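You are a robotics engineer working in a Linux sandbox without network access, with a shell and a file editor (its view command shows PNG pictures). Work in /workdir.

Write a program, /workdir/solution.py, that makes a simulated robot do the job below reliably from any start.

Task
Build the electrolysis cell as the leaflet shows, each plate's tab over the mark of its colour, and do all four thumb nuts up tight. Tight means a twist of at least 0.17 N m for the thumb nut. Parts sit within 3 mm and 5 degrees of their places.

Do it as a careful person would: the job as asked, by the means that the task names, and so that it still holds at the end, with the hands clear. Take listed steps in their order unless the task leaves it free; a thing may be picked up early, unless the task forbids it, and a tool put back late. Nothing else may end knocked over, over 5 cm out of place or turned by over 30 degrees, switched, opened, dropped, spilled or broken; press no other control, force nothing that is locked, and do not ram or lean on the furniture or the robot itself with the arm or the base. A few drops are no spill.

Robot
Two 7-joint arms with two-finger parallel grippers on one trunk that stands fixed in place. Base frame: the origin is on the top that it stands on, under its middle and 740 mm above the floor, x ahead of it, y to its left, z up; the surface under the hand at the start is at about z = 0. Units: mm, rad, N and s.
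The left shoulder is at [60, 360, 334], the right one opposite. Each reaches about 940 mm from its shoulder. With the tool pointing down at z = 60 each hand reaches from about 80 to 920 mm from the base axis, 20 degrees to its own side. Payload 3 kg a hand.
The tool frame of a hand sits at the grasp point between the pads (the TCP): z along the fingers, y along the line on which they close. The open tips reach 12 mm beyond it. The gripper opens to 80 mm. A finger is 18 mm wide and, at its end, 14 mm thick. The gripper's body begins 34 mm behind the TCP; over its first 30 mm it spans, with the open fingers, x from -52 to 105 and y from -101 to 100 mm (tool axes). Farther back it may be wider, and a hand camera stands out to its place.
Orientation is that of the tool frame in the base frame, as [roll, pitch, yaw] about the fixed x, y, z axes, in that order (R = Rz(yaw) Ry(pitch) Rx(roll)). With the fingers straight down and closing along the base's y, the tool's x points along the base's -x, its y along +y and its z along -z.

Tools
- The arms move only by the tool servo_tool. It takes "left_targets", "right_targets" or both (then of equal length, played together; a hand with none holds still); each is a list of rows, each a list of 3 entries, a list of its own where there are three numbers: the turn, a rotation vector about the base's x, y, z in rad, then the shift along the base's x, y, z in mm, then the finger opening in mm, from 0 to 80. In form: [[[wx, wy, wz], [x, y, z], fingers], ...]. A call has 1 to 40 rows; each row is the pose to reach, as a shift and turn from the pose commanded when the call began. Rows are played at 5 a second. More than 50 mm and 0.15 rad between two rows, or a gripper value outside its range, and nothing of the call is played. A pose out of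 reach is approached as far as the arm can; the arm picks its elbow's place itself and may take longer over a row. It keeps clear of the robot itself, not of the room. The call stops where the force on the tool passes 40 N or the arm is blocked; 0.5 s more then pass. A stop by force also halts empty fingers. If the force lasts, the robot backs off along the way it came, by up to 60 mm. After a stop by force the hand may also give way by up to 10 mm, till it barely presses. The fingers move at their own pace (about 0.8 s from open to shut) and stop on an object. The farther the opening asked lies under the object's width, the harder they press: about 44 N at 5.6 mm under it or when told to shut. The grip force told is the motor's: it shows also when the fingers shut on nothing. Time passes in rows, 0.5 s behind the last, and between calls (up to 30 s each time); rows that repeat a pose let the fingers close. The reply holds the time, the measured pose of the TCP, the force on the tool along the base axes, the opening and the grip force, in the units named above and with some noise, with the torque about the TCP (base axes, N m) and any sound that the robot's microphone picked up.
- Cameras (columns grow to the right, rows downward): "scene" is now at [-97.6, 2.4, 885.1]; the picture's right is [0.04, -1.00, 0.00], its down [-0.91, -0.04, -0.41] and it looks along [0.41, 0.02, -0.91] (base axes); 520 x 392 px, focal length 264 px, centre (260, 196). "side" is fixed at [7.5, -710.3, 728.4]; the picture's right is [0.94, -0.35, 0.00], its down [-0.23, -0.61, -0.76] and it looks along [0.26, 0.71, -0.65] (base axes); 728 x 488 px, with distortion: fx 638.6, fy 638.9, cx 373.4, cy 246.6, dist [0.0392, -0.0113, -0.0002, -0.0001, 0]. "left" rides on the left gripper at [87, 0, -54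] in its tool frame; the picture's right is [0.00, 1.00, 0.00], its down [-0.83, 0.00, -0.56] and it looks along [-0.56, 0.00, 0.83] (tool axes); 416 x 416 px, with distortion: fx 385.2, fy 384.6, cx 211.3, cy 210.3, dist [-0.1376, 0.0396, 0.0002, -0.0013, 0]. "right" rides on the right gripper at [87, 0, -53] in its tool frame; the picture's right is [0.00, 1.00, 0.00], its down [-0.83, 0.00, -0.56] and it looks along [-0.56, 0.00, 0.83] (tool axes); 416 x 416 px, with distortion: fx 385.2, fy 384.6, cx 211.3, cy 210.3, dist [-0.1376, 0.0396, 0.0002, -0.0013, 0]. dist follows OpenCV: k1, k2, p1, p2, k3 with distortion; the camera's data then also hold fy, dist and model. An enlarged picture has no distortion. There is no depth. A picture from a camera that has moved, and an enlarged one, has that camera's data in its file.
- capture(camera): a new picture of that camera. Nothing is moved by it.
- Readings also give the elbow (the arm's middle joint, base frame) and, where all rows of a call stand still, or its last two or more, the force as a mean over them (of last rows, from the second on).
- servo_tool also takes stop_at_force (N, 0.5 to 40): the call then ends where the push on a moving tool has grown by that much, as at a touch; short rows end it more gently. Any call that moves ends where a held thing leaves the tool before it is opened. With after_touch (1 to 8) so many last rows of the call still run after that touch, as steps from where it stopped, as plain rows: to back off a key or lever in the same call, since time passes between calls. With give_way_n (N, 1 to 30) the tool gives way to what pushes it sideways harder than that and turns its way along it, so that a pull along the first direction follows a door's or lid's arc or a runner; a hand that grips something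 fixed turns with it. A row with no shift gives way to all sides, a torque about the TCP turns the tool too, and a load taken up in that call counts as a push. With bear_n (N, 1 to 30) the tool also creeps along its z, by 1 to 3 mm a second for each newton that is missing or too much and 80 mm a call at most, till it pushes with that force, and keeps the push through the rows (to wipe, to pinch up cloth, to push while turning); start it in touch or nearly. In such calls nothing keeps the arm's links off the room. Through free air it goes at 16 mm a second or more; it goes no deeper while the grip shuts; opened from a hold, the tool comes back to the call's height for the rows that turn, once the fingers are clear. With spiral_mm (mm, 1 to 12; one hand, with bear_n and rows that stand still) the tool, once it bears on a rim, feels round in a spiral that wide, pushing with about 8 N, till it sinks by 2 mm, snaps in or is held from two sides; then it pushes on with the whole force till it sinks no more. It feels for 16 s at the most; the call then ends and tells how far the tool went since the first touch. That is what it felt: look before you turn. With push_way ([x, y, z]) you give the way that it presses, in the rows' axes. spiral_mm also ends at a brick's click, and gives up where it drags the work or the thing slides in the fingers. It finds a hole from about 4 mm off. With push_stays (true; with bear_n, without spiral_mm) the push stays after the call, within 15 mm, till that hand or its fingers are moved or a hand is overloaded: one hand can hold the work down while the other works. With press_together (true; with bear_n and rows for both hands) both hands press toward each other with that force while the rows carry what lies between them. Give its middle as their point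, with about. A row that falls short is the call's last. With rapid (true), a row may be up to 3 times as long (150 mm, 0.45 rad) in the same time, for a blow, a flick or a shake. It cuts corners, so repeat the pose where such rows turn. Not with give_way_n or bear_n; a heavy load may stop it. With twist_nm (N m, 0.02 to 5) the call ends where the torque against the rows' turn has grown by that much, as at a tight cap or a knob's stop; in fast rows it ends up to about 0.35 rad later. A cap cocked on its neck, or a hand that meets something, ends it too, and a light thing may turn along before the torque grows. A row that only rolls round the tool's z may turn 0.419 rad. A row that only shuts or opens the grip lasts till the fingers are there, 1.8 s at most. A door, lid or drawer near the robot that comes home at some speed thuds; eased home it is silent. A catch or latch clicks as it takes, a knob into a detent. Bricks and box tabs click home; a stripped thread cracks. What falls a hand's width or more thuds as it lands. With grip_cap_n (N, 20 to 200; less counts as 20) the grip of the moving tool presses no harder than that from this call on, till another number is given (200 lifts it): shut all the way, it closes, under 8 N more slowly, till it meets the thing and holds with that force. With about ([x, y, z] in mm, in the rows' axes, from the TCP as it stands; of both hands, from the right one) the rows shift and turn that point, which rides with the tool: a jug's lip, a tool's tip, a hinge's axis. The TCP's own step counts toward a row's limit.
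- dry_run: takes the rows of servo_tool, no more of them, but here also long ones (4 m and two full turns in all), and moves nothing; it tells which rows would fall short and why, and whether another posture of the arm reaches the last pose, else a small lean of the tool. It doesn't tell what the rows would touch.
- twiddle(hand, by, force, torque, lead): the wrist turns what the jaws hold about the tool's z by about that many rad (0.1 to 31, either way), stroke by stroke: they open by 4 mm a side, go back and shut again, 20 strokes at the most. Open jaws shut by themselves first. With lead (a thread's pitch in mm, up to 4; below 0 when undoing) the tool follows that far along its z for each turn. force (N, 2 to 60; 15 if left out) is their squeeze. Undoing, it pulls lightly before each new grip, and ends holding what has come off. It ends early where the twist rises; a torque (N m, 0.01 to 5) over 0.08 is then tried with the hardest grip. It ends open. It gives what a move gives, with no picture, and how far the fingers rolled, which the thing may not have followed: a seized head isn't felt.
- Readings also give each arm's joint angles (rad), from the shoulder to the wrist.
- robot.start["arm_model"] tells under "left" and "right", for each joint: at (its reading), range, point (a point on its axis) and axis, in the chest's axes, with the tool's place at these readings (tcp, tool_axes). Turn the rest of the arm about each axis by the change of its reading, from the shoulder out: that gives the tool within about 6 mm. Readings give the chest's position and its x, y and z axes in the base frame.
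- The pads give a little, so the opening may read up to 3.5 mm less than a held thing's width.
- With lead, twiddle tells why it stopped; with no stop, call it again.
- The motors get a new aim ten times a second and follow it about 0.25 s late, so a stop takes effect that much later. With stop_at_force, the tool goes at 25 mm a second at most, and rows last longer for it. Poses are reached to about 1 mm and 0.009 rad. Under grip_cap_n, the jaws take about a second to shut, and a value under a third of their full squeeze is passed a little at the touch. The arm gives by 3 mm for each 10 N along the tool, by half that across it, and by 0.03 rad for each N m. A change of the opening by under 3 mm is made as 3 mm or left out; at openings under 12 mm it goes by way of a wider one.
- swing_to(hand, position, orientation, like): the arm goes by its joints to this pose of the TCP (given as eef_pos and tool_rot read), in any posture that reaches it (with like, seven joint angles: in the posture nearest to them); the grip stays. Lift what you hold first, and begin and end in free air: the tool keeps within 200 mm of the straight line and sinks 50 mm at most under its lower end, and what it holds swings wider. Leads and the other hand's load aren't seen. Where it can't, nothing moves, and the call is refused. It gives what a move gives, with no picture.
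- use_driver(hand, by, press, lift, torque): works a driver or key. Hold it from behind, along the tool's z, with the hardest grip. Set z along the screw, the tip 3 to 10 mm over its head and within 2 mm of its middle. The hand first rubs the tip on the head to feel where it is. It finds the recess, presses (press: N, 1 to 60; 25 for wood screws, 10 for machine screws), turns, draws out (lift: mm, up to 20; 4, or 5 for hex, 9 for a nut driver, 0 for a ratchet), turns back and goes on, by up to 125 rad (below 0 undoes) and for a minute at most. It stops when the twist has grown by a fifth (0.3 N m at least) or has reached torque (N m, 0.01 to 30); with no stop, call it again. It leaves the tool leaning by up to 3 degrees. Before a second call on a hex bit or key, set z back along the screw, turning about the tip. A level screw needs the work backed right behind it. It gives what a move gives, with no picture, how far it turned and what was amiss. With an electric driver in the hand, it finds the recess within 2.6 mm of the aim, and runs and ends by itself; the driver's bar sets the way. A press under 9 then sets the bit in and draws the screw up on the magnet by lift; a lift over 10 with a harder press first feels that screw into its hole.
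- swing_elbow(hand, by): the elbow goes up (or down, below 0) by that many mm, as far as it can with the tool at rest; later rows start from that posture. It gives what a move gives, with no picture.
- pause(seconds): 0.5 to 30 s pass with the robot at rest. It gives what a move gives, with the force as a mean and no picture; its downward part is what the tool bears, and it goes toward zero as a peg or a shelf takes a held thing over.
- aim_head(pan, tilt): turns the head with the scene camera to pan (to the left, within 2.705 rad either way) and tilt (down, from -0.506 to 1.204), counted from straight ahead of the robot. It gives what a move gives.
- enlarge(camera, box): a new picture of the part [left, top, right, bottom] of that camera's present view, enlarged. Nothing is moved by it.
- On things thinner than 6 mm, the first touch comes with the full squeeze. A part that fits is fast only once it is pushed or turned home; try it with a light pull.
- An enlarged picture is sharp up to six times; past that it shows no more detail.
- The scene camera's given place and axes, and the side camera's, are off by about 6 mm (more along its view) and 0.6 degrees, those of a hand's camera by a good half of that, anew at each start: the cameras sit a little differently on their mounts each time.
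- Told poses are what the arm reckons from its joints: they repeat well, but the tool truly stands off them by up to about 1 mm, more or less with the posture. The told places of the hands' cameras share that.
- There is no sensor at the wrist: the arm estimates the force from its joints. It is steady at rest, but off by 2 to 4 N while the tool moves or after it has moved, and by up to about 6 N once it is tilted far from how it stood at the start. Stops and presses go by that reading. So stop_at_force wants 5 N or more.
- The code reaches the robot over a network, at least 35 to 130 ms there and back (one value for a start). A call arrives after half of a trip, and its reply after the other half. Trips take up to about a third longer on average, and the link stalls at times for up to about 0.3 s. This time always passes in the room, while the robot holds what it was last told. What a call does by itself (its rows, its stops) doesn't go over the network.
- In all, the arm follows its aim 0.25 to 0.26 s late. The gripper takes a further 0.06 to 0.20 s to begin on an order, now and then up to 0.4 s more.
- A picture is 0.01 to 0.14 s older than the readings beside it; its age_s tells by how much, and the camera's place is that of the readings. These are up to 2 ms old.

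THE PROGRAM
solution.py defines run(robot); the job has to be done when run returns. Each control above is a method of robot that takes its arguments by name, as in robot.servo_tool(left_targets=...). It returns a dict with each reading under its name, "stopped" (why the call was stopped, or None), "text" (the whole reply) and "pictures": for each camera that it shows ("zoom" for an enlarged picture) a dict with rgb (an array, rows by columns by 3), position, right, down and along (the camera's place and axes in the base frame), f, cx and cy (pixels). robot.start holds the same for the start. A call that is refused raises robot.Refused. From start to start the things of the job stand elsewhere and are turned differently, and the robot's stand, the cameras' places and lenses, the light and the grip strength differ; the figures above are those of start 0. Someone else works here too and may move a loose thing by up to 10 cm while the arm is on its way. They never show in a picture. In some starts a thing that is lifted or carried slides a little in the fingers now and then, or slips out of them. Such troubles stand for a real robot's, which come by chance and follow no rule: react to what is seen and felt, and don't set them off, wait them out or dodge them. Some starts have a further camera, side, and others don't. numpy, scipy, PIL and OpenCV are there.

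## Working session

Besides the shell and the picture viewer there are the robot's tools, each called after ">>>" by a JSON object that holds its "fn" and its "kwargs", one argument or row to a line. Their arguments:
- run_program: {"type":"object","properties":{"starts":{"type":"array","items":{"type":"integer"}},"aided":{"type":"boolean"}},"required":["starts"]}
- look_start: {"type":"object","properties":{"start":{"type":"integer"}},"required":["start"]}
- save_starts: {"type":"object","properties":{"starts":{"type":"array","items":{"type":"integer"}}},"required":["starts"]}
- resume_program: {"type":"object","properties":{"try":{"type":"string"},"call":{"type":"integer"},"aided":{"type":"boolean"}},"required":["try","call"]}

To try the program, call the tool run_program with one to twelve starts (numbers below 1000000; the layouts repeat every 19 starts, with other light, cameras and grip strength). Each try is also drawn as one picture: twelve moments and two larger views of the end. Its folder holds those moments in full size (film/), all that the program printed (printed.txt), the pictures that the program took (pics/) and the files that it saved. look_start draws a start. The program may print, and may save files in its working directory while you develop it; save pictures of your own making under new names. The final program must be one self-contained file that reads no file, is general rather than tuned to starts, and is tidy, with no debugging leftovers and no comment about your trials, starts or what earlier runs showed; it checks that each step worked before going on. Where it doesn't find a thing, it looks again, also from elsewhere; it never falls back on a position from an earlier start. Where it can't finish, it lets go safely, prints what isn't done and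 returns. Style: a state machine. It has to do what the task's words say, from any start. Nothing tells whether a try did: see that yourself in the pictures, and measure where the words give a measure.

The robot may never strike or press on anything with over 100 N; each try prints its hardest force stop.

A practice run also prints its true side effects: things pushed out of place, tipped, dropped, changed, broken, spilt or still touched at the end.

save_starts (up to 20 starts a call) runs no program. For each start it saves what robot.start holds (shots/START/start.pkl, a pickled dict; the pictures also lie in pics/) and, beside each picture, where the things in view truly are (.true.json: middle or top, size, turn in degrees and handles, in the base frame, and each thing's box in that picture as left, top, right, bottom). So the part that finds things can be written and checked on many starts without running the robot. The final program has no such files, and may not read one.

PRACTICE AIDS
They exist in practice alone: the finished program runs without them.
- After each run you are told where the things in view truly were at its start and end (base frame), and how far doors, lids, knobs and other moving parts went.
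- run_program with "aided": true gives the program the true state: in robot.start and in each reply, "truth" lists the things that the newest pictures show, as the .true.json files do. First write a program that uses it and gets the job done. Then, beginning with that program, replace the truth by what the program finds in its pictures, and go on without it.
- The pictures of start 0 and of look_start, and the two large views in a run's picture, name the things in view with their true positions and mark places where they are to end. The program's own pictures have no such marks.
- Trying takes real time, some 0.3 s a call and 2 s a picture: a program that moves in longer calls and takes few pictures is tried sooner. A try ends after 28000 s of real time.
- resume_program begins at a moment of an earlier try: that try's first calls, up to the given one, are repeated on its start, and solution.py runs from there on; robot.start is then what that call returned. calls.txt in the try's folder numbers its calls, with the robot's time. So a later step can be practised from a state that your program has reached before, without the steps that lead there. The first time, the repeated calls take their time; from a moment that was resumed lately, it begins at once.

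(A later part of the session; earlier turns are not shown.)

```bash
cd /workdir/dev; wc -l m*.py dbg.py; cat build.sh; ls ../runs | tail -30
```

```text
    91 m0_head.py
   284 m1_body.py
   159 m2_arms.py
   309 m3_shapes.py
   380 m4_sight.py
   350 m5_plan.py
   272 m6_world.py
   574 m7_job.py
    27 mk_nuts.py
    14 mont.py
    85 dbg.py
  2545 total
#!/bin/bash
cd /workdir/dev; cat m0_head.py m1_body.py m2_arms.py m3_shapes.py m4_sight.py m5_plan.py m6_world.py m7_job.py "$@" > ../solution.py; python3 -m pyflakes ../solution.py 2>/dev/null; python3 -m py_compile ../solution.py && wc -l ../solution.py
033_start57
033_start61
033_start65
033_start66
033_start67
033_start75
034_start58
034_start68
034_start70
034_start71
034_start72
034_start73
034_start74
034_start94
035_start68
035_start76
035_start78
035_start79
035_start80
035_start81
035_start82
035_start83
035_start84
035_start85
035_start86
035_start87
036_start81
037_start81
038_start81
039_start81
```

```bash
cd /workdir/dev; cat m0_head.py m7_job.py
```

```text
"""Builds the electrolysis cell: five sheets, the top block, two clamp bars and four thumb nuts.

The head camera finds things roughly. The hand cameras, calibrated on the cell's coloured marks,
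fit edge models of the parts before each grip, in the grip, and after each part is put on.
Lengths are in mm, angles in rad; a pose is a 4 x 4 matrix in the base frame.
"""
import copy
import heapq
import itertools
import math
from dataclasses import dataclass, field, replace
from enum import Enum, auto

import cv2
import numpy as np
from scipy.spatial.transform import Rotation

HANDS = ("left", "right")
OTHER = {"left": "right", "right": "left"}


class Trouble(Exception):
    """A step did not work out; the state machine decides what to try next."""


class Refusal(Trouble):
    """The robot refused a call and did not move."""


class HeldBack(Trouble):
    """The robot ended a move short of its goal, to keep clear of itself."""


# ---------------------------------------------------------------- poses

def pose(shift=(0, 0, 0), turn=(0, 0, 0)):
    """The pose with this position and rotation vector."""
    T = np.eye(4)
    T[:3, :3] = Rotation.from_rotvec(np.array(turn, float)).as_matrix()
    T[:3, 3] = shift
    return T


def flat(x, y, z, yaw):
    return pose((x, y, z), (0, 0, yaw))


def moved(T, shift):
    """T shifted along the base axes."""
    return pose(shift) @ T


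def inverse(T):
    return np.linalg.inv(T)


def carry(T, points):
    return np.asarray(points, float) @ T[:3, :3].T + T[:3, 3]


def turn_of(R):
    return Rotation.from_matrix(R[:3, :3]).as_rotvec()


def euler_of(T):
    """Roll, pitch and yaw."""
    return [math.atan2(T[2, 1], T[2, 2]), math.atan2(-T[2, 0], math.hypot(T[0, 0], T[1, 0])), yaw_of(T)]


def yaw_of(T):
    return math.atan2(T[1, 0], T[0, 0])


def tilt_of(T):
    return math.acos(min(1.0, abs(T[2, 2])))


def apart(A, B):
    """The distance and the angle between two poses."""
    return np.linalg.norm(A[:3, 3] - B[:3, 3]), np.linalg.norm(turn_of(A @ inverse(B)))


def between(A, B, share):
    T = pose(turn=share * turn_of(B @ inverse(A))) @ A
    T[:3, 3] = A[:3, 3] + share * (B[:3, 3] - A[:3, 3])
    return T


DOWN = pose(turn=(math.pi, 0, 0))
HALF_TURN = pose(turn=(0, 0, math.pi))



# ---------------------------------------------------------------- the job

TOUCH, BUMP, PUSH = 5.0, 8.0, 12.0      # forces that end a move
NUT_WIDTH, NUT_OPENING = 24.0, 33.0
NUT_TRAVEL = 5.5        # from where a nut rests on its thread to its seat; a turn takes it 1 mm down
NUT_LOOSE = 0.2         # how far above its seat a nut is run down before any is tightened
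LIGHT_GRIP, HARD_GRIP = 20, 200
LEVERED = 0.85          # how far a nut's knurls part the jaws as these slip on it
FEELING_TURN = 0.13     # the turn between two readings of the jaws
SLIP_TURN = 1.3         # the jaws slip on a tight nut within this turn
TURNS_AT_TIGHTENING = 36
TROUBLES_PER_STEP = 14


class State(Enum):
    CLEAR_VIEW = auto()
    FIND_CELL = auto()
    CALIBRATE = auto()
    INSPECT = auto()
    SURVEY = auto()
    SEARCH = auto()
    CHOOSE = auto()
    APPROACH = auto()
    DRAG = auto()
    GRIP = auto()
    CARRY = auto()
    SET_DOWN = auto()
    ALIGN = auto()
    INSERT = auto()
    THREAD = auto()
    REVISIT = auto()
    CHECK = auto()
    RUN_DOWN = auto()
    TIGHTEN = auto()
    RECOVER = auto()
    GIVE_UP = auto()
    ABANDON = auto()
    FINISH = auto()
    DONE = auto()


class Job:
    """The state machine: each state is the method of its name, which returns the next state."""

    def __init__(self, robot):
        self.room = Room()
        self.arms = Arms(robot, self.room)
        self.eyes, self.world = Eyes(self.arms), World(self.room)
        self.planner = Planner(self.room, self.arms.joints)
        self.todo, self.skipped = assembly(), []
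        self.uncalibrated, self.uninspected = list(HANDS), list(self.world.trays)
        self.pans = itertools.cycle((0.0, 0.25, -0.25))
        self.overview = None
        self.cell_lost = True
        self.troubles = 0
        self.part = None        # the part that is being worked on
        self.reach = None       # the plan that a hand is following
        self.held = None        # the part's pose in that hand, while it is held
        self.placed = False     # whether the part was left on the cell and is yet to be checked
        self.nuts = []          # the nuts that are on, in the crosswise order of their rods
        self.tightenings = 0
        self.tight_nuts = 0     # how many nuts in a row were found tight

    @property
    def step(self):
        return self.todo[0]

    @property
    def hand(self):
        return self.reach.hand

    def run(self):
        state = State.CLEAR_VIEW
        while state is not State.DONE:
            try:
                state = getattr(self, state.name.lower())()
            except (Trouble, ValueError, cv2.error) as trouble:     # the latter two: a view or a plan makes no sense
                print(f"{state.name}: {trouble}")
                state = State.DONE if state is State.ABANDON else self.after(trouble)
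        undone = [f"{step.shape.name} not on" for step in self.skipped + self.todo]
        if self.tight_nuts < len(RODS):
            undone.append("thumb nuts not all tight")
        print("Not done: " + "; ".join(undone) if undone else "The cell is built and its four nuts are tight.")

    def after(self, trouble):
        """Takes note of a trouble; tells the state that deals with it."""
        self.troubles += 1
        self.cell_lost |= isinstance(trouble, CellLost)
        self.room.caution = min(12, self.room.caution + 3 * isinstance(trouble, HeldBack))
        return State.RECOVER if self.troubles < TROUBLES_PER_STEP + 4 else State.ABANDON

    def onward(self):
        """The state that takes the job up from where it stands."""
        if self.troubles >= TROUBLES_PER_STEP:
            return State.GIVE_UP
        if self.cell_lost:
            return State.FIND_CELL
        if self.uncalibrated:
            return State.CALIBRATE
        if self.uninspected:
            return State.INSPECT
        if self.holding():
            return State.CARRY
        if self.placed:
            return State.REVISIT
        if self.todo:
            return State.CHOOSE
        if any(self.height_of(nut) > NUT_LOOSE + 0.1 for nut in self.nuts):
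            return State.RUN_DOWN
        unfinished = self.tight_nuts < len(self.nuts) and self.tightenings < TURNS_AT_TIGHTENING
        return State.TIGHTEN if unfinished else State.FINISH

    # -- finding things

    def clear_view(self):
        """Draws both hands back and up from where they start."""
        for hand in HANDS:
            self.arms.slide(hand, moved(self.arms.tool(hand), (-100, 0, 120)))
        return self.onward()

    def find_cell(self):
        self.overview = self.eyes.overview(next(self.pans))
        self.world.find_cell(self.overview)
        self.cell_lost = False
        return self.onward()

    def calibrate(self):
        """Fits each hand camera's mount, and the head camera's, to the cell's base."""
        hand, rough = self.uncalibrated[0], self.room.cell
        views = []
        for q in self.planner.circuit(hand, CALIBRATION_VIEWS):
            self.arms.engage(hand, q)
            views.append(self.eyes.look(hand))
        T, _ = locate(CELL, views, rough, 24, 0.12)
        for reach in (8, 3):
            T, score = fit(CELL, flat(*T[:2, 3], 0, yaw_of(T)), views, LEVEL, reach, calibrate=True)
        if score < 0.5:
            views[0].camera.mount = np.eye(4)
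            raise CellLost(f"the {hand} camera does not show the cell where the head's camera did")
        self.room.cell = flat(*T[:2, 3], 0, yaw_of(T))
        shift = (self.room.cell - rough)[:3, 3]
        if np.linalg.norm(shift) < 25:
            self.overview.camera.mount = inverse(self.overview.told) @ moved(self.overview.pose, shift)
            self.world.leaflet.pose = self.room.leaflet = moved(self.room.leaflet, shift)
        self.uncalibrated.pop(0)
        if not self.uncalibrated:
            self.world.survey(self.overview)
        return self.onward()

    def survey(self):
        """Looks over the table from the head; should that not do, the hands will search all of it."""
        self.troubles += 2
        self.world.survey(self.eyes.overview(next(self.pans)))
        if not any(part.shape is self.step.shape for part in self.world.known()):
            places = sorted(table_places(10, 170), key=lambda place: math.dist(place, self.room.cell[:3, 3]))
            self.world.unknown(self.step.shape)[0].leads = places
        return self.onward()

    def look_out(self, point, distance):
        """Brings a hand to where its camera shows the point, from another side than before."""
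        self.reach = self.planner.lookout(point, distance)
        if self.reach:
            self.arms.engage(self.hand, self.reach.high)
        return self.reach is not None

    def inspect(self):
        """Looks at a whole tray with a hand's camera: from close by, its ridges are too much alike."""
        tray = self.uninspected.pop(0)
        if tray.pose is not None and self.look_out(tray.place, 3 * tray.shape.half[1]):
            self.world.refit_fixture(tray, self.eyes.look(self.hand))
        return self.onward()

    def search(self):
        """Looks with a hand's camera at the next place where the missing part may lie."""
        point = self.part.leads.pop(0)
        if self.look_out(point, 240):
            self.world.hunt(self.part, self.eyes.look(self.hand), point)
        return self.onward()

    def sight_part(self):
        if not self.world.sight_around(self.part, self.eyes.look(self.hand)):
            self.world.forget(self.part)
            raise Trouble(f"the {self.part.shape.name} is not where it was")

    # -- taking a part

    def plan_taking(self, part, like=None):
        """A grip on the part or, if there is none that works, a way to drag it to where there is."""
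        situation = (self.step, part.pose, self.world.boxes(part), self.world.cell_clutter(), like)
        grip = self.planner.picking(*situation)
        if grip and (part.missed_grips < 2 or self.world.on_cell(part.pose)):
            return grip
        return self.planner.dragging(*situation) or grip

    def choose(self):
        """Picks the part for the next step; a part that has gone missing is searched for first."""
        self.part = next((part for part in self.world.unknown(self.step.shape) if part.leads), None)
        if self.part:
            return State.SEARCH
        plans = [(self.plan_taking(part), part) for part in self.world.known() if part.shape is self.step.shape]
        if not plans:
            return State.SURVEY
        self.reach, self.part = min(plans, key=lambda plan: plan[0].cost if plan[0] else math.inf)
        if self.reach is None:
            self.world.forget(self.part)
            raise Trouble(f"there is no way to take the {self.part.shape.name} as it seems to lie")
        return State.APPROACH

    def approach(self):
        """Looks from above and again from close by, until the plan holds."""
        for _ in range(5):
            self.arms.engage(self.hand, self.reach.high)
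            self.sight_part()
            earlier, self.reach = self.reach, self.plan_taking(self.part, self.reach)
            if self.reach is None:
                return State.CHOOSE
            if not self.reach.alike(earlier):
                continue
            self.arms.fingers(self.hand, self.reach.opening)
            self.arms.move(self.hand, self.reach.back(LOW_LOOK), step=25, stop_at_force=PUSH)
            self.sight_part()
            earlier, self.reach = self.reach, self.plan_taking(self.part, self.reach)
            if self.reach and self.reach.alike(earlier):
                return State.GRIP if self.reach.shift is None else State.DRAG
            self.arms.retreat(earlier, 5)
            if self.reach is None:
                return State.CHOOSE
        raise Trouble(f"no plan for taking the {self.part.shape.name} holds")

    def lower_fingers(self):
        """Brings the fingers to where the plan wants them; a floor or a top under them is felt for."""
        arms, hand, plan = self.arms, self.hand, self.reach
        if abs(arms.opening[hand] - plan.opening) > 2:
            arms.fingers(hand, plan.opening)
        arms.move(hand, plan.back(LOW_LOOK - 10))
        arms.move(hand, plan.back(16), step=10, stop_at_force=BUMP)
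        arms.settle(hand, plan.back(16), 0.6)
        feeling = plan.on_floor or plan.shift is not None
        if arms.slide(hand, plan.back(-3 if feeling else 0), step=2 if feeling else 4, stop_at_force=TOUCH):
            if (plan.tool - arms.tool(hand))[:3, 3] @ plan.way > (1.8 if plan.on_floor else 4):
                raise Trouble(f"the fingers met something on their way to the {self.part.shape.name}")
            if plan.shift is None:
                arms.move(hand, moved(arms.tool(hand), -TIP_GAP * plan.way))

    def drag(self):
        """Presses on a part with shut fingers and drags it."""
        arms, hand, part = self.arms, self.hand, self.part
        self.troubles += 1
        self.lower_fingers()
        start = arms.aim[hand]
        arms.slide(hand, moved(start, self.reach.shift), step=3, bear_n=TOUCH, push_way=DOWNWARD.tolist())
        part.pose, part.missed_grips = moved(part.pose, (arms.tool(hand) - start)[:3, 3]), 0
        arms.move(hand, moved(arms.tool(hand), (0, 0, LOW_LOOK)), step=12)
        arms.rise(hand)
        self.sight_part()
        return self.onward()

    def grip(self):
        arms, hand, part = self.arms, self.hand, self.part
        part.missed_grips += 1
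        self.lower_fingers()
        arms.fingers(hand, 0, grip_cap_n=part.shape.squeeze)
        self.held = inverse(arms.tool(hand)) @ part.pose
        self.held[1, 3] = (inverse(self.reach.tool) @ part.pose)[1, 3]      # the jaws centre what they hold
        self.check_width()
        if self.fast_on_cell():
            self.troubles += 1
            return self.leave_on_cell()
        aside = off_the_feet(corners_of(part.shape.bulk(part.pose)))
        arms.move(hand, moved(arms.aim[hand], aside - 15 * self.reach.way), step=5)
        arms.retreat(self.reach, LOW_LOOK - 15)
        self.check_width()
        part.missed_grips = 0
        return State.CARRY

    def holding(self):
        return self.held is not None and -7 < self.arms.width(self.hand) - self.reach.width < 5

    def check_width(self):
        if not self.holding():
            raise Trouble(f"the fingers do not hold the {self.part.shape.name}")

    def held_pose(self):
        return self.arms.tool(self.hand) @ self.held

    def let_go(self, T):
        self.part.pose, self.held, self.room.load = T, None, np.zeros((0, 3))
        self.arms.fingers(self.hand, self.reach.width + RELEASE)

    # -- putting it on

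    def sight_held(self, view):
        """Measures the part's pose in the fingers; tells whether the view shows it there."""
        self.check_width()
        shape, tool = self.part.shape, self.arms.tool(self.hand)
        T, score = (nut_in_fingers(view, tool, self.held) if shape is NUT else
                    part_in_fingers(off_the_table(shape), view, tool, self.held))
        between_pads = min(off_slab(carry(tool, (0, 0, 6)), b.pose, b.half) for b in shape.bulk(T)) < 8
        seen = between_pads and score >= (0.2 if shape is NUT else 0.25)
        if seen:
            self.held = inverse(tool) @ T
        self.room.load = corners_of(shape.bulk(self.held))
        return seen

    def plan_placing(self, like=None):
        return self.planner.placing(self.step, self.hand, self.held, self.reach.width, self.world.cell_clutter(), like)

    def carry(self):
        self.sight_held(self.eyes.look(self.hand))
        placing = self.plan_placing()
        if placing is None:
            return State.SET_DOWN
        self.reach = placing
        self.arms.engage(self.hand, placing.high)
        return State.ALIGN

    def lay_down(self):
        arms, hand = self.arms, self.hand
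        arms.rise(hand)
        self.reach, lying = self.planner.setting_down(self.step, hand, self.held, self.reach.width,
                                                      self.world.boxes(self.part), self.world.cell_clutter())
        arms.engage(hand, self.reach.high)
        arms.move(hand, self.reach.back(LOW_LOOK), step=25, stop_at_force=PUSH)
        arms.slide(hand, self.reach.back(12), step=10, stop_at_force=BUMP)
        arms.slide(hand, self.reach.back(-3), step=3, stop_at_force=TOUCH)
        self.let_go(lying)
        arms.retreat(self.reach, LOW_LOOK)

    def set_down(self):
        """Lays the part on a free spot, to take it anew."""
        self.troubles += 1
        self.lay_down()
        self.sight_part()
        return self.onward()

    def height_over_seat(self):
        return self.held_pose()[2, 3] - self.step.seats[0][2, 3]

    def over_guides(self, gap):
        """The tool's pose with the part that far above the tops of its pins or rods."""
        lowest = corners_of(self.part.shape.bulk(self.reach.tool @ self.held))[:, 2].min()
        return self.reach.back(self.step.guide_top + gap - lowest)

    def nearest_seat(self, T):
        return min(self.step.seats, key=lambda seat: apart(self.room.cell @ seat, T)[1])

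    def over_seat(self, T, tolerance):
        return math.dist(T[:2, 3], (self.room.cell @ self.step.seats[0])[:2, 3]) < tolerance

    def align(self):
        """Sees the part and the cell in one picture, and brings the one over the other."""
        arms, hand = self.arms, self.hand
        for _ in range(6):
            view = self.eyes.look(hand)
            seen = self.sight_held(view)
            self.world.sight_cell(view, self.part.shape.bulk(self.held_pose()))
            earlier, placing = self.reach, self.plan_placing(self.reach)
            if placing is None or not placing.alike(earlier):
                arms.retreat(earlier, 5)
                self.planner.failed.append(earlier)
                self.troubles += 1
                return self.onward()
            self.reach = placing
            hover = self.over_guides(7 if seen else 20)
            distance, angle = apart(arms.tool(hand), hover)
            if distance < 2.5 and angle < 0.03:
                return State.SET_DOWN if not seen else State.THREAD if self.part.shape is NUT else State.INSERT
            if distance > 30:
                arms.slide(hand, moved(hover, (0, 0, 25)), step=25)
            arms.move(hand, hover, step=10, stop_at_force=BUMP)
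        raise Trouble(f"the {self.part.shape.name} does not line up with the cell")

    def fast_on_cell(self):
        """Whether the held part is on its pins or rods and withstands a light pull."""
        T = self.held_pose()
        if not self.over_seat(T, 8) or T[2, 3] > self.step.guide_top + self.part.shape.half[2] + 6:
            return False
        stopped = self.arms.slide(self.hand, moved(self.arms.aim[self.hand], (0, 0, 8)), step=0.7, stop_at_force=PUSH - 1)
        return stopped is not None or self.held_pose()[2, 3] < T[2, 3] + 4

    def finish_step(self, T):
        """Counts the part as built in, at the pose T in the cell's frame."""
        self.world.loose.remove(self.part)
        self.world.built.append(Thing(self.todo.pop(0).shape, T))
        self.nuts = [thing for thing in self.world.built if thing.shape is NUT]
        self.part, self.placed, self.troubles = None, False, 0
        self.planner.failed, self.room.caution = [], 0.0

    def leave_on_cell(self, turned=0.0):
        """Lets go of the part. A nut is only left once its thread holds it; other parts are looked at next."""
        seat = self.nearest_seat(self.held_pose())
        self.placed = True
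        self.let_go(self.room.cell @ seat)
        if self.part.shape is NUT:
            self.finish_step(moved(seat, (0, 0, NUT_TRAVEL - turned / math.tau)))
        self.arms.retreat(self.reach, HOVER)
        return State.CHECK if self.placed else self.onward()

    def insert(self):
        arms, hand, step = self.arms, self.hand, self.step
        arms.settle(hand, self.over_guides(3), 0.35)
        to_the_seat = (self.reach.tool @ self.held)[2, 3] - step.seats[0][2, 3] < 1
        arms.slide(hand, self.reach.back(-1.5 if to_the_seat else 0), step=3, stop_at_force=PUSH)
        snagged = arms.tool(hand)[2, 3] > self.reach.tool[2, 3] + 3
        if snagged or self.height_over_seat() > step.highest + 1:
            arms.play(hand, arms.still(hand, 2), bear_n=PUSH, spiral_mm=4, push_way=DOWNWARD.tolist())
        if self.height_over_seat() > step.highest + 1:
            raise Trouble(f"the {step.shape.name} does not go on")
        return self.leave_on_cell()

    def stroke_length(self):
        return float(np.clip(self.room.roll_range(self.hand, self.arms.joints(self.hand))[1], 1.0, STROKE))

    def thread(self):
        """Lowers the nut on to its rod, gives it a first turn and tries whether the thread has taken it."""
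        arms, hand = self.arms, self.hand
        arms.settle(hand, self.over_guides(2), 0.3)
        arms.slide(hand, self.reach.back(NUT_TRAVEL - 2), step=1.5, stop_at_force=TOUCH)
        if self.height_over_seat() > NUT_TRAVEL + 1.5:
            arms.play(hand, arms.still(hand, 2), bear_n=BUMP, spiral_mm=3, push_way=DOWNWARD.tolist())
        angle, axis = self.stroke_length(), (self.held_pose() - arms.tool(hand))[:3, 3]
        arms.roll(hand, angle, step=0.14, bear_n=TOUCH, about=axis.tolist())
        if not self.fast_on_cell():
            raise Trouble("the thread has not taken the thumb nut")
        return self.leave_on_cell(angle)

    def revisit(self):
        if not self.look_out((self.room.cell @ self.step.seats[0])[:3, 3], 170):
            raise Trouble("no hand can look at the cell")
        return State.CHECK

    def check(self):
        """Sees whether the part lies on its seat; if it is not there or hangs higher, it is taken anew."""
        view, part = self.eyes.look(self.hand), self.part
        seat = self.nearest_seat(part.pose)
        self.world.sight_cell(view, part.shape.bulk(part.pose))
        T, self.placed = self.world.sight_on_guides(part.shape, seat, view), False
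        if T is None:
            self.world.forget(part)
            raise Trouble(f"the {part.shape.name} is not on the cell")
        part.pose = T
        if part.shape is NUT or T[2, 3] > seat[2, 3] + 2.5 or tilt_of(T) > 0.085:
            raise Trouble(f"the {part.shape.name} does not lie on its seat")
        self.finish_step(seat)
        return self.onward()

    # -- turning the nuts

    @staticmethod
    def height_of(nut):
        return nut.place[2] - NUT_SEAT

    def around(self, nut):
        """The tool's pose with the fingers around a nut that is on its rod."""
        return flat(*carry(self.room.cell, nut.place), yaw_of(self.reach.tool)) @ inverse(NUT_HELD)

    def reach_nut(self, nut):
        arms = self.arms
        self.reach = self.planner.turning(nut.place)
        if self.reach is None:
            raise Trouble("no hand can turn the thumb nut")
        arms.engage(self.hand, self.reach.high)
        if abs(arms.opening[self.hand] - NUT_OPENING) > 2:
            arms.fingers(self.hand, NUT_OPENING)
        arms.move(self.hand, self.reach.back(HOVER + 10), step=25)
        self.world.sight_cell(self.eyes.look(self.hand))
        arms.settle(self.hand, moved(self.around(nut), (0, 0, HOVER - 5)), 1.0)
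        arms.move(self.hand, self.around(nut), step=5, stop_at_force=BUMP)

    def stroke(self, nut, angle, squeeze, steps=1):
        """Turns the nut on by a stroke of the wrist; tells the angle turned and whether the nut stood fast.

        A nut that stands fast levers the jaws apart with its knurls, and the stroke ends there.
        """
        arms, hand = self.arms, self.hand
        arms.settle(hand, self.around(nut), 0.4)
        arms.fingers(hand, 0, grip_cap_n=squeeze)
        narrowest, turned, fast = arms.width(hand), 0.0, False
        if abs(narrowest - NUT_WIDTH) > 4:
            raise Trouble("the fingers do not find the thumb nut on its rod")
        for _ in range(steps):
            arms.roll(hand, angle / steps, sink=angle / steps / math.tau)
            narrowest, turned = min(narrowest, arms.width(hand)), turned + angle / steps
            fast = arms.width(hand) > narrowest + LEVERED
            if fast:
                break
        nut.pose[2, 3] = max(NUT_SEAT - 0.5, nut.pose[2, 3] - turned / math.tau)
        arms.fingers(hand, NUT_OPENING)
        arms.roll(hand, -turned)
        return turned, fast

    def run_down(self):
        """Turns the highest nut down until it is just short of its bar."""
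        nut = max(self.nuts, key=self.height_of)
        self.reach_nut(nut)
        longest = self.stroke_length()
        while self.height_of(nut) > NUT_LOOSE + 0.1:
            self.stroke(nut, min(longest, math.tau * (self.height_of(nut) - NUT_LOOSE)), LIGHT_GRIP)
        self.arms.retreat(self.reach, HOVER)
        return self.onward()

    def tighten(self):
        """Tightens the nuts crosswise and by degrees, going round until none yields to the hardest grip.

        That grip holds a twist of over 0.2 N m before it slips.
        """
        nut = self.nuts[self.tightenings % len(self.nuts)]
        self.reach_nut(nut)
        longest, turned, fast = self.stroke_length(), 0.0, False
        while turned < STROKE / 2 + 0.5 and not fast:
            angle, fast = self.stroke(nut, longest, HARD_GRIP, math.ceil(longest / FEELING_TURN))
            turned += angle
        self.tight_nuts = self.tight_nuts + 1 if fast and turned < SLIP_TURN else 0
        self.tightenings, self.troubles = self.tightenings + 1, 0
        self.arms.retreat(self.reach, HOVER)
        return self.onward()

    # -- when something goes wrong

    def recover(self):
        """Accounts for a part that has left the fingers or is fast on the cell, and lifts the hands clear."""
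        arms = self.arms
        if self.reach:
            self.planner.failed.append(self.reach)
        if self.holding():
            if self.fast_on_cell():
                return self.leave_on_cell()
        elif self.held is not None:
            self.let_go(self.held_pose())
            self.placed = self.over_seat(self.part.pose, 15)
            if not self.placed:
                self.world.forget(self.part)
        for hand in HANDS:
            if arms.squeezing(hand) and not self.holding():
                arms.fingers(hand, arms.width(hand) + RELEASE)
            arms.rise(hand)
        return self.onward()

    def put_down_here(self):
        """Lowers the held part until it touches something, and lets it go there."""
        tool = self.arms.tool(self.hand)
        self.arms.slide(self.hand, moved(tool, tool[2, 3] * DOWNWARD), step=10, stop_at_force=TOUCH)
        self.let_go(None)

    def give_up(self):
        """Puts down what is held and leaves the step undone, and with it those that build on it."""
        if self.holding():
            try:
                self.lay_down()
            except Trouble:
                self.put_down_here()
        if not self.todo or self.step.shape is not NUT:
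            return State.FINISH
        self.skipped.append(self.todo.pop(0))
        self.held, self.placed, self.troubles = None, False, 0
        return State.RECOVER

    def abandon(self):
        """Ends the job where even giving up has failed."""
        if self.holding():
            self.put_down_here()
        for hand in HANDS:
            self.arms.rise(hand)
        return State.DONE

    def finish(self):
        self.arms.park()
        return State.DONE


def run(robot):
    Job(robot).run()
```

```bash
cd /workdir/dev; cat m5_plan.py
```

```text
# ---------------------------------------------------------------- planning grips

TIP = 12.0              # how far the fingertips reach beyond the TCP
TIP_GAP = 0.7           # what they keep free of a surface below them
LOW_LOOK, HOVER, HIGH_LOOK = 45.0, 25.0, 65.0
RELEASE = 8.0           # how far the fingers open to let a part go
DETOUR = 9.0            # the cost of setting a part down and taking it anew
DOWNWARD = np.array([0, 0, -1.0])
TABLE = box((-300, 1000), (-1000, 1000), (-50, 0))
PITCHES = (0, -0.2, 0.2, -0.35, 0.35, -0.47, 0.47, -0.6, 0.6)
PAD_HEIGHT = 19.0       # how far above the fingertips the pads still hold
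DRAGS, NUDGES = (20.0, 30.0, 60.0, 110.0), (24.0, 16.0, 32.0)
STROKE = 3.6            # the turn of the wrist on a nut, where there is room for it
NUT_HELD = DOWN @ pose((0, 0, -7))
NUT_UPRIGHT = -0.994    # a held nut's axis along the tool's z, at the least
CAMERA_PLACE, CAMERA_SIGHT = np.array([87, 0, -54]), np.array([-0.45, 0, 0.893])


def gripper(tool, closed, opened):
    """The room that the gripper takes, with a margin, while the fingers go between two openings."""
    boxes = [box((-27, 27), (-103, 103), (-100, -31.5)), box((-34, 34), (-103, 103), (-100, -55)),
             box((-54, 0), (-24, 24), (-100, -43)), box((0, 80), (-10, 10), (-100, -55)),
             Box(pose(CAMERA_PLACE, (0, -0.59, 0)), np.full(3, 16.0))]
    for side in (-1, 1):
        for x, thickness, z in ((10.5, 15, (-7, TIP + TIP_GAP)), (12, 22, (-20, -7)), (12, 29, (-32, -20))):
            boxes.append(box((-x, x), (side * (closed / 2 - 1), side * (opened / 2 + thickness)), z))
    return [solid.at(tool) for solid in boxes]


def corners_of(boxes):
    return np.concatenate([solid.corners() for solid in boxes])


def first_hit(points, way, boxes):
    """How far the points can go along the way before one of them enters a box."""
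    nearest = math.inf
    for solid in boxes:
        enter, leave = crossings(points, way, solid)
        nearest = enter[enter < leave].min(initial=nearest)
    return nearest


class Clutter:
    """The things around a place."""

    def __init__(self, boxes, place, radius=170.0):
        self.boxes = [TABLE] + [b for b in boxes if off_slab(np.asarray(place), b.pose, b.half) < radius]
        points = np.concatenate([np.zeros((0, 3))] + [b.wires() for b in self.boxes[1:]])
        self.points = points[np.linalg.norm((points - place)[:, :2], axis=1) < radius]

    def leeway(self, boxes, way=DOWNWARD):
        """How far the boxes can go along the way; below 0 they have gone too far already."""
        return min(first_hit(corners_of(boxes), way, self.boxes), first_hit(self.points, -way, boxes))

    def resting(self, shape, T):
        """The level pose in which the shape comes to rest at T's place, or None if it would tip there."""
        level = flat(*T[:3, 3], yaw_of(T))
        level = moved(level, self.leeway(shape.bulk(level)) * DOWNWARD)
        x, y, z = shape.half
        quarters = [box((a * x / 4, a * x), (b * y / 4, b * y), (-z, z)).at(level) for a in (-1, 1) for b in (-1, 1)]
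        return level if all(self.leeway([quarter]) < 4.5 for quarter in quarters) else None


@dataclass
class Step:
    """A part of the cell and its seats in the cell's frame, which differ only by the part's symmetry."""
    shape: Shape
    seats: list
    guide_top: float    # the top of the pins or rods that it goes on
    highest: float      # how far above its seat they guide it well enough to let it go


def assembly():
    """The steps of the leaflet."""
    steps, foot = [], STACK_FOOT
    for shape, yaws in ((GASKET, (0, 1)), (ANODE, (1,)), (MEMBRANE, (0, 1)), (CATHODE, (0,)),
                        (GASKET, (0, 1)), (BLOCK, (0, 1))):
        half = shape.half[2]
        steps.append(Step(shape, [flat(0, 0, foot + half, yaw * math.pi) for yaw in yaws], PIN_TOP, PIN_TOP - 5 - foot))
        foot += 2 * half
    for x in (ROD_X, -ROD_X):
        steps.append(Step(BAR, [flat(x, 0, foot + 4, yaw * math.pi / 2) for yaw in (1, -1)], ROD_TOP, 9))
    for x, y in RODS:
        steps.append(Step(NUT, [flat(x, y, NUT_SEAT, yaw * math.pi / 6) for yaw in range(12)], ROD_TOP, 1))
    return steps


def tidied(shape, T):
    """The same pose by the part's symmetry: face up, or for a nut with its y level."""
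    if shape is NUT:
        return T @ flat(0, 0, 0, math.atan2(T[2, 1], T[2, 0]))
    return T @ DOWN if T[2, 2] < 0 else T


@dataclass
class Reach:
    """A pose of a hand's tool, the way in which the tool comes to it, and the posture above it."""
    hand: str
    tool: np.ndarray
    cost: float
    way: np.ndarray = field(default_factory=DOWNWARD.copy)
    width: float = 0.0      # of the part between the fingers
    opening: float = 0.0    # of the fingers around it
    on_floor: bool = False
    shift: np.ndarray = None    # the way along which shut fingers then move the part
    high: np.ndarray = None

    def back(self, distance):
        return moved(self.tool, -distance * self.way)

    def alike(self, other):
        return (other is not None and self.hand == other.hand and (self.shift is None) == (other.shift is None)
                and math.dist(self.tool[:3, 3], other.tool[:3, 3]) < 25
                and (self.tool[:3, :3] * other.tool[:3, :3]).sum() > 1 + 2 * math.cos(0.25))

    def same_spots(self, other):
        """Whether the fingers, of either hand, come down at the same spots."""
        return math.dist(self.tool[:2, 3], other.tool[:2, 3]) < 7 and abs(self.tool[:3, 1] @ other.tool[:3, 1]) > 0.95


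class Planner:
    """Chooses how parts are taken, put on the cell and set down."""

    def __init__(self, room, joints):
        self.room, self.joints = room, joints
        self.failed, self.outlooks = [], []     # what not to try again in the same way

    def cheapest(self, options, distance, extra=None, like=None):
        """The option that costs least with its posture, of those that the tool can draw back from.

        Options like an earlier plan are favoured, and those like a failed one are shunned.
        """
        for option in options:
            option.cost += sum(1.5 * option.alike(other) + 2 * option.same_spots(other) for other in self.failed)
            option.cost -= 1.5 * option.alike(like)
        best = None
        for option in sorted(options, key=lambda entry: entry.cost):
            limit = best.cost - 0.1 if best else math.inf
            if option.cost >= limit:
                break
            q, cost = self.room.posture(option.hand, option.tool, self.joints(option.hand))
            cost += option.cost
            if extra and cost < limit:
                cost += extra(option, q)
            if cost >= limit:
                continue
            low = self.room.glide(option.hand, q, option.back(distance))
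            high = None if low is None else self.room.above(option.hand, low, HIGH_LOOK)
            if high is not None:
                best = replace(option, cost=cost, high=high)
        return best

    def lookout(self, point, distance):
        """A hand's pose for a look at the point from that far, or None."""
        choices = []
        for hand, yaw, lean in itertools.product(HANDS, np.arange(12) * math.tau / 12, (0, -0.3, 0.3)):
            tool = flat(0, 0, 0, yaw) @ DOWN @ pose(turn=(0, lean, 0))
            tool[:3, 3] = point - tool[:3, :3] @ (CAMERA_PLACE + distance * CAMERA_SIGHT)
            q, cost = self.room.posture(hand, tool, self.joints(hand), travelling=True)
            if q is not None and not hidden(carry(tool, CAMERA_PLACE), point[None], LEAFLET.bulk(self.room.leaflet))[0]:
                again = sum(apart(tool, seen)[0] < 100 and apart(tool, seen)[1] < 1.2 for seen in self.outlooks)
                choices.append(Reach(hand, tool, cost + abs(lean + 0.15) + 3 * again, high=q))
        best = min(choices, key=lambda choice: choice.cost, default=None)
        self.outlooks += [best.tool] if best else []
        return best

    def circuit(self, hand, stations):
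        """Postures for looks at the cell from these stations, turned to the side that suits the arm best."""
        rounds = [[self.room.posture(hand, flat(*self.room.cell[:3, 3], n * math.tau / 8) @ station @ DOWN, None, True)
                   for station in stations] for n in range(8)]
        best = min(rounds, key=lambda stops: sum(min(cost, 20) for _, cost in stops))
        return [q for q, _ in best if q is not None]

    def placing(self, step, hand, held, width, clutter, like=None):
        """How the hand, with the part at held in its frame, puts it on the cell; None if it can't."""
        if held[2, 2] > (NUT_UPRIGHT if step.shape is NUT else -0.85):
            return None
        if step.shape is NUT:
            held = pose(held[:3, 3]) @ DOWN
        options = []
        for seat in step.seats:
            tool = self.room.cell @ seat @ inverse(held)
            lift = max(0, -clutter.leeway(gripper(tool, width, width + RELEASE)))
            if lift <= step.highest:
                options.append(Reach(hand, moved(tool, (0, 0, lift)), 0.04 * lift, width=width))
        return self.cheapest(options, HOVER, self.turning_cost if step.shape is NUT else None, like)

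    def turning_cost(self, option, q):
        forth = self.room.roll_range(option.hand, q)[1]
        return math.inf if forth < 1.2 else 0.8 * max(0, STROKE - forth)

    def turning(self, place):
        """How a hand best takes a nut that is on its rod at this place in the cell's frame, to turn it on."""
        tools = [self.room.cell @ flat(*place, n * math.tau / 12) @ inverse(NUT_HELD) for n in range(12)]
        return self.cheapest([Reach(hand, tool, 0.0) for tool in tools for hand in HANDS], HOVER, self.turning_cost)

    def grips(self, shape, T, clutter):
        """The grips with which the fingers can close on the part at T."""
        for hold in shape.holds:
            solid = hold.solid.at(T)
            along, closing = solid.pose[:3, :2].T
            if abs(closing[2]) > (0.25 if shape is NUT else 0.75):
                continue
            lines = [closing]
            if abs(closing[2]) > 0.03 and shape is not NUT:
                lines.append(closing * (1, 1, 0) / math.hypot(*closing[:2]))
            wires = solid.wires()
            for line, sign in itertools.product(lines, (1, -1)):
                side = np.cross(sign * line, DOWNWARD) / math.hypot(*line[:2])
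                plumb = np.c_[side, sign * line, np.cross(side, sign * line)]
                up = T[:3, 2] @ plumb
                square = np.clip(math.atan2(-up[0], -up[2]), -0.8, 0.8)
                for pitch, offset in itertools.product([p for p in PITCHES if abs(p - square) > 0.05] + [square], hold.offsets):
                    tool = pose(solid.pose[:3, 3] + offset * along)
                    tool[:3, :3] = plumb @ pose(turn=(0, pitch, 0))[:3, :3]
                    askew = math.acos(np.clip(-tool[:3, 2] @ T[:3, 2], -1, 1)) + math.acos(min(1, line @ closing))
                    cost = hold.cost + 0.04 * abs(offset) + tilt_of(tool) + 3 * askew
                    yield from self.closing_on(wires, hold.bite, Reach("", tool, cost, way=plumb[:, 2]), clutter)

    @staticmethod
    def closing_on(wires, bite, grip, clutter):
        """Centres the tool on a hold and lowers it as far as is good or the clutter lets it."""
        points = carry(inverse(grip.tool), wires)
        points = points[abs(points[:, 0]) < 8]
        low, high = points[:, 1].min(), points[:, 1].max()
        tops = [points[abs(points[:, 1] - y) < 0.9, 2].min() for y in (low, high)]
        bite = min(bite, max(4, bite - abs(tops[0] - tops[1]) / 2))
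        tool = grip.tool @ pose((0, (low + high) / 2, max(tops) + bite - TIP))
        for play in (5, 2.5):
            opening = high - low + 2 * play
            short = max(0, -clutter.leeway(gripper(tool, high - low, opening), grip.way))
            if 1.5 < bite - short < PAD_HEIGHT - abs(tops[0] - tops[1]) and opening < 79:
                cost = grip.cost + 0.15 * min(short, 8) + 1.5 / (bite - short) + 0.3 * (5 - play)
                yield replace(grip, tool=moved(tool, -short * grip.way), cost=cost, width=high - low,
                              opening=opening, on_floor=bite - short < 4)
            if not short:
                break

    def picking(self, step, T, boxes, cell_clutter, like=None):
        """The best grip on the part at T, with an eye to putting it on the cell; None if there is none."""
        onward = {}

        def placing_cost(option, q):
            held = inverse(option.tool) @ T
            if step.shape is NUT and held[2, 2] < NUT_UPRIGHT:
                held = NUT_HELD
            key = (option.hand, *np.round(held[:3, 3] / 4), *np.round(held[:3, :3].ravel() * 12))
            if key not in onward:
                placing = self.placing(step, option.hand, held, option.width, cell_clutter)
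                onward[key] = min(placing.cost, DETOUR - 1) if placing else DETOUR
            return onward[key]

        grips = self.grips(step.shape, T, Clutter(boxes, T[:3, 3]))
        return self.cheapest([replace(grip, hand=hand) for grip in grips for hand in HANDS], LOW_LOOK, placing_cost, like)

    @staticmethod
    def drags(shape, T, clutter):
        """The shifts by which the part at T can be dragged, each with the pose and the points for the press.

        A sheet that leans steeply is pressed on its high side, which tips it level on what it leans on.
        """
        if shape.half[1] > 20 and abs(T[2, 1]) > 0.25:
            uphill = np.sign(T[2, 1])
            for length in NUDGES:
                shift = flat(0, 0, 0, yaw_of(T))[:3, 1] * uphill * length
                lying = clutter.resting(shape, moved(T, shift))
                if lying is not None and lying[2, 3] < T[2, 3] + 8:
                    yield shift, moved(lying, -shift), [(x, 0.85 * uphill, 1) for x in (0, -0.3, 0.3)]
        shifts = [flat(0, 0, 0, n * math.tau / 12)[:3, 0] * length for length in DRAGS for n in range(12)]
        for shift in sorted(shifts, key=lambda s: 2 * np.linalg.norm(s) + math.dist(T[:3, 3] + s, TABLE_MIDDLE)):
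            if min(clutter.leeway(shape.bulk(moved(T, n / 5 * shift))) for n in range(1, 6)) > -2.5:
                yield shift, T, [(x, y, 1) for x in (0, -0.7, 0.7) for y in (0, -0.6, 0.6)]

    def dragging(self, step, T, boxes, cell_clutter, like=None):
        """How to press on a part with shut fingers and drag it to where it can be gripped, or None."""
        shape, clutter = step.shape, Clutter(boxes, T[:3, 3], 260)

        def blocked(option, q):
            end = moved(option.tool, option.shift)
            leeway = min(clutter.leeway(gripper(tool, 2, 2)) for tool in (option.tool, end))
            return 0 if leeway > -2 and self.room.glide(option.hand, q, end) is not None else math.inf

        plans = []
        for shift, pressed, points in self.drags(shape, T, clutter):
            lying = clutter.resting(shape, moved(pressed, shift))
            grip = None if lying is None else self.picking(step, lying, boxes, cell_clutter)
            if grip is None:
                continue
            top, options = Clutter(shape.bulk(pressed), T[:3, 3]), []
            for point, n, lean in itertools.product(carry(pressed, shape.half * points), range(12), (0, -0.3)):
                tool = flat(*point, n * math.tau / 12) @ DOWN @ pose(turn=(0, lean, 0)) @ pose((0, 0, -TIP))
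                tool = moved(tool, (top.leeway(gripper(tool, 2, 2)) + TIP_GAP) * DOWNWARD)
                cost = DETOUR + 0.03 * math.dist(point[:2], T[:2, 3]) + 0.1 * (tool[2, 3] - T[2, 3] - TIP) - 5 * lean
                options += [Reach(hand, tool, cost, shift=shift) for hand in HANDS]
            option = self.cheapest(options, LOW_LOOK, blocked, like)
            if option and pressed is not T:
                return option
            plans += [(grip.cost, option)] if option else []
            if len(plans) > 4:
                break
        return min(plans, key=lambda plan: plan[0])[1] if plans else None

    @staticmethod
    def release_pose(shape, held, width):
        """The tool's pose over a flat top at the origin that lets the part go as level and low as can be."""
        up = (DOWN @ held)[:3, 2]
        lean, axis = math.acos(np.clip(up[2], -1, 1)), np.array([up[1], -up[0], 0]) / (math.hypot(*up[:2]) + 1e-9)
        choices = []
        for angle in np.minimum(lean, np.arange(7) * 0.15):
            tool = pose(turn=angle * axis) @ DOWN
            tool = moved(tool, -(tool @ held)[:3, 3])
            part, fingers = (corners_of(boxes)[:, 2].min()
                             for boxes in (shape.bulk(tool @ held), gripper(tool, width, width + RELEASE)))
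            fall = max(0, part - fingers)
            choices.append((0.1 * fall + (fall / 14) ** 4 - 3 * angle, moved(tool, (0, 0, fall - part))))
        return min(choices, key=lambda choice: choice[0])[1]

    def setting_down(self, step, hand, held, width, boxes, cell_clutter):
        """How to lay the held part on a free spot where it is easy to take, and how it will lie there."""
        shape = step.shape
        release = self.release_pose(shape, held, width)
        half = abs(corners_of(shape.boxes)).max(0)
        level = flat(0, 0, half[2], yaw_of(release @ held))
        footprint = box((-half[0] - 12, half[0] + 12), (-half[1] - 24, half[1] + 24), (-half[2], half[2]))
        spots = grid((400, 0, 0), (210, 560), 35)
        here = tool_poses(hand, self.joints(hand))[0, :3, 3]
        costs = 6 * np.maximum(0, 100 - self.room.off_leaflet(spots))
        for place, near in [(self.room.cell, 180)] + [(failed.tool, 70) for failed in self.failed]:
            costs += 6 * np.maximum(0, near - np.linalg.norm((spots - place[:3, 3])[:, :2], axis=1))
        costs += np.linalg.norm(spots - here, axis=1) + np.linalg.norm(spots - TABLE_MIDDLE, axis=1)
        for spot in spots[np.argsort(costs)]:
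            clutter, options = Clutter(boxes, spot), []
            for yaw in np.arange(8) * math.tau / 8:
                place = flat(*spot, yaw)
                room_taken = footprint.at(place @ level)
                floor = -clutter.leeway([room_taken])
                even = all(first_hit(corner[None], DOWNWARD, clutter.boxes) + floor < 0.5
                           for corner in room_taken.corners()[::2]) and floor < 6
                tool = moved(place @ release, (0, 0, floor))
                if even and clutter.leeway(gripper(tool, width, width + RELEASE)) > -0.5:
                    options.append(Reach(hand, tool, 0.0, width=width))
            option = self.cheapest(options, LOW_LOOK)
            if option:
                lying = option.tool @ inverse(release) @ level
                again = self.picking(step, lying, boxes, cell_clutter)
                if again and again.cost < DETOUR:
                    return option, lying
        raise Trouble(f"there is no free spot to set the {shape.name} down")
```

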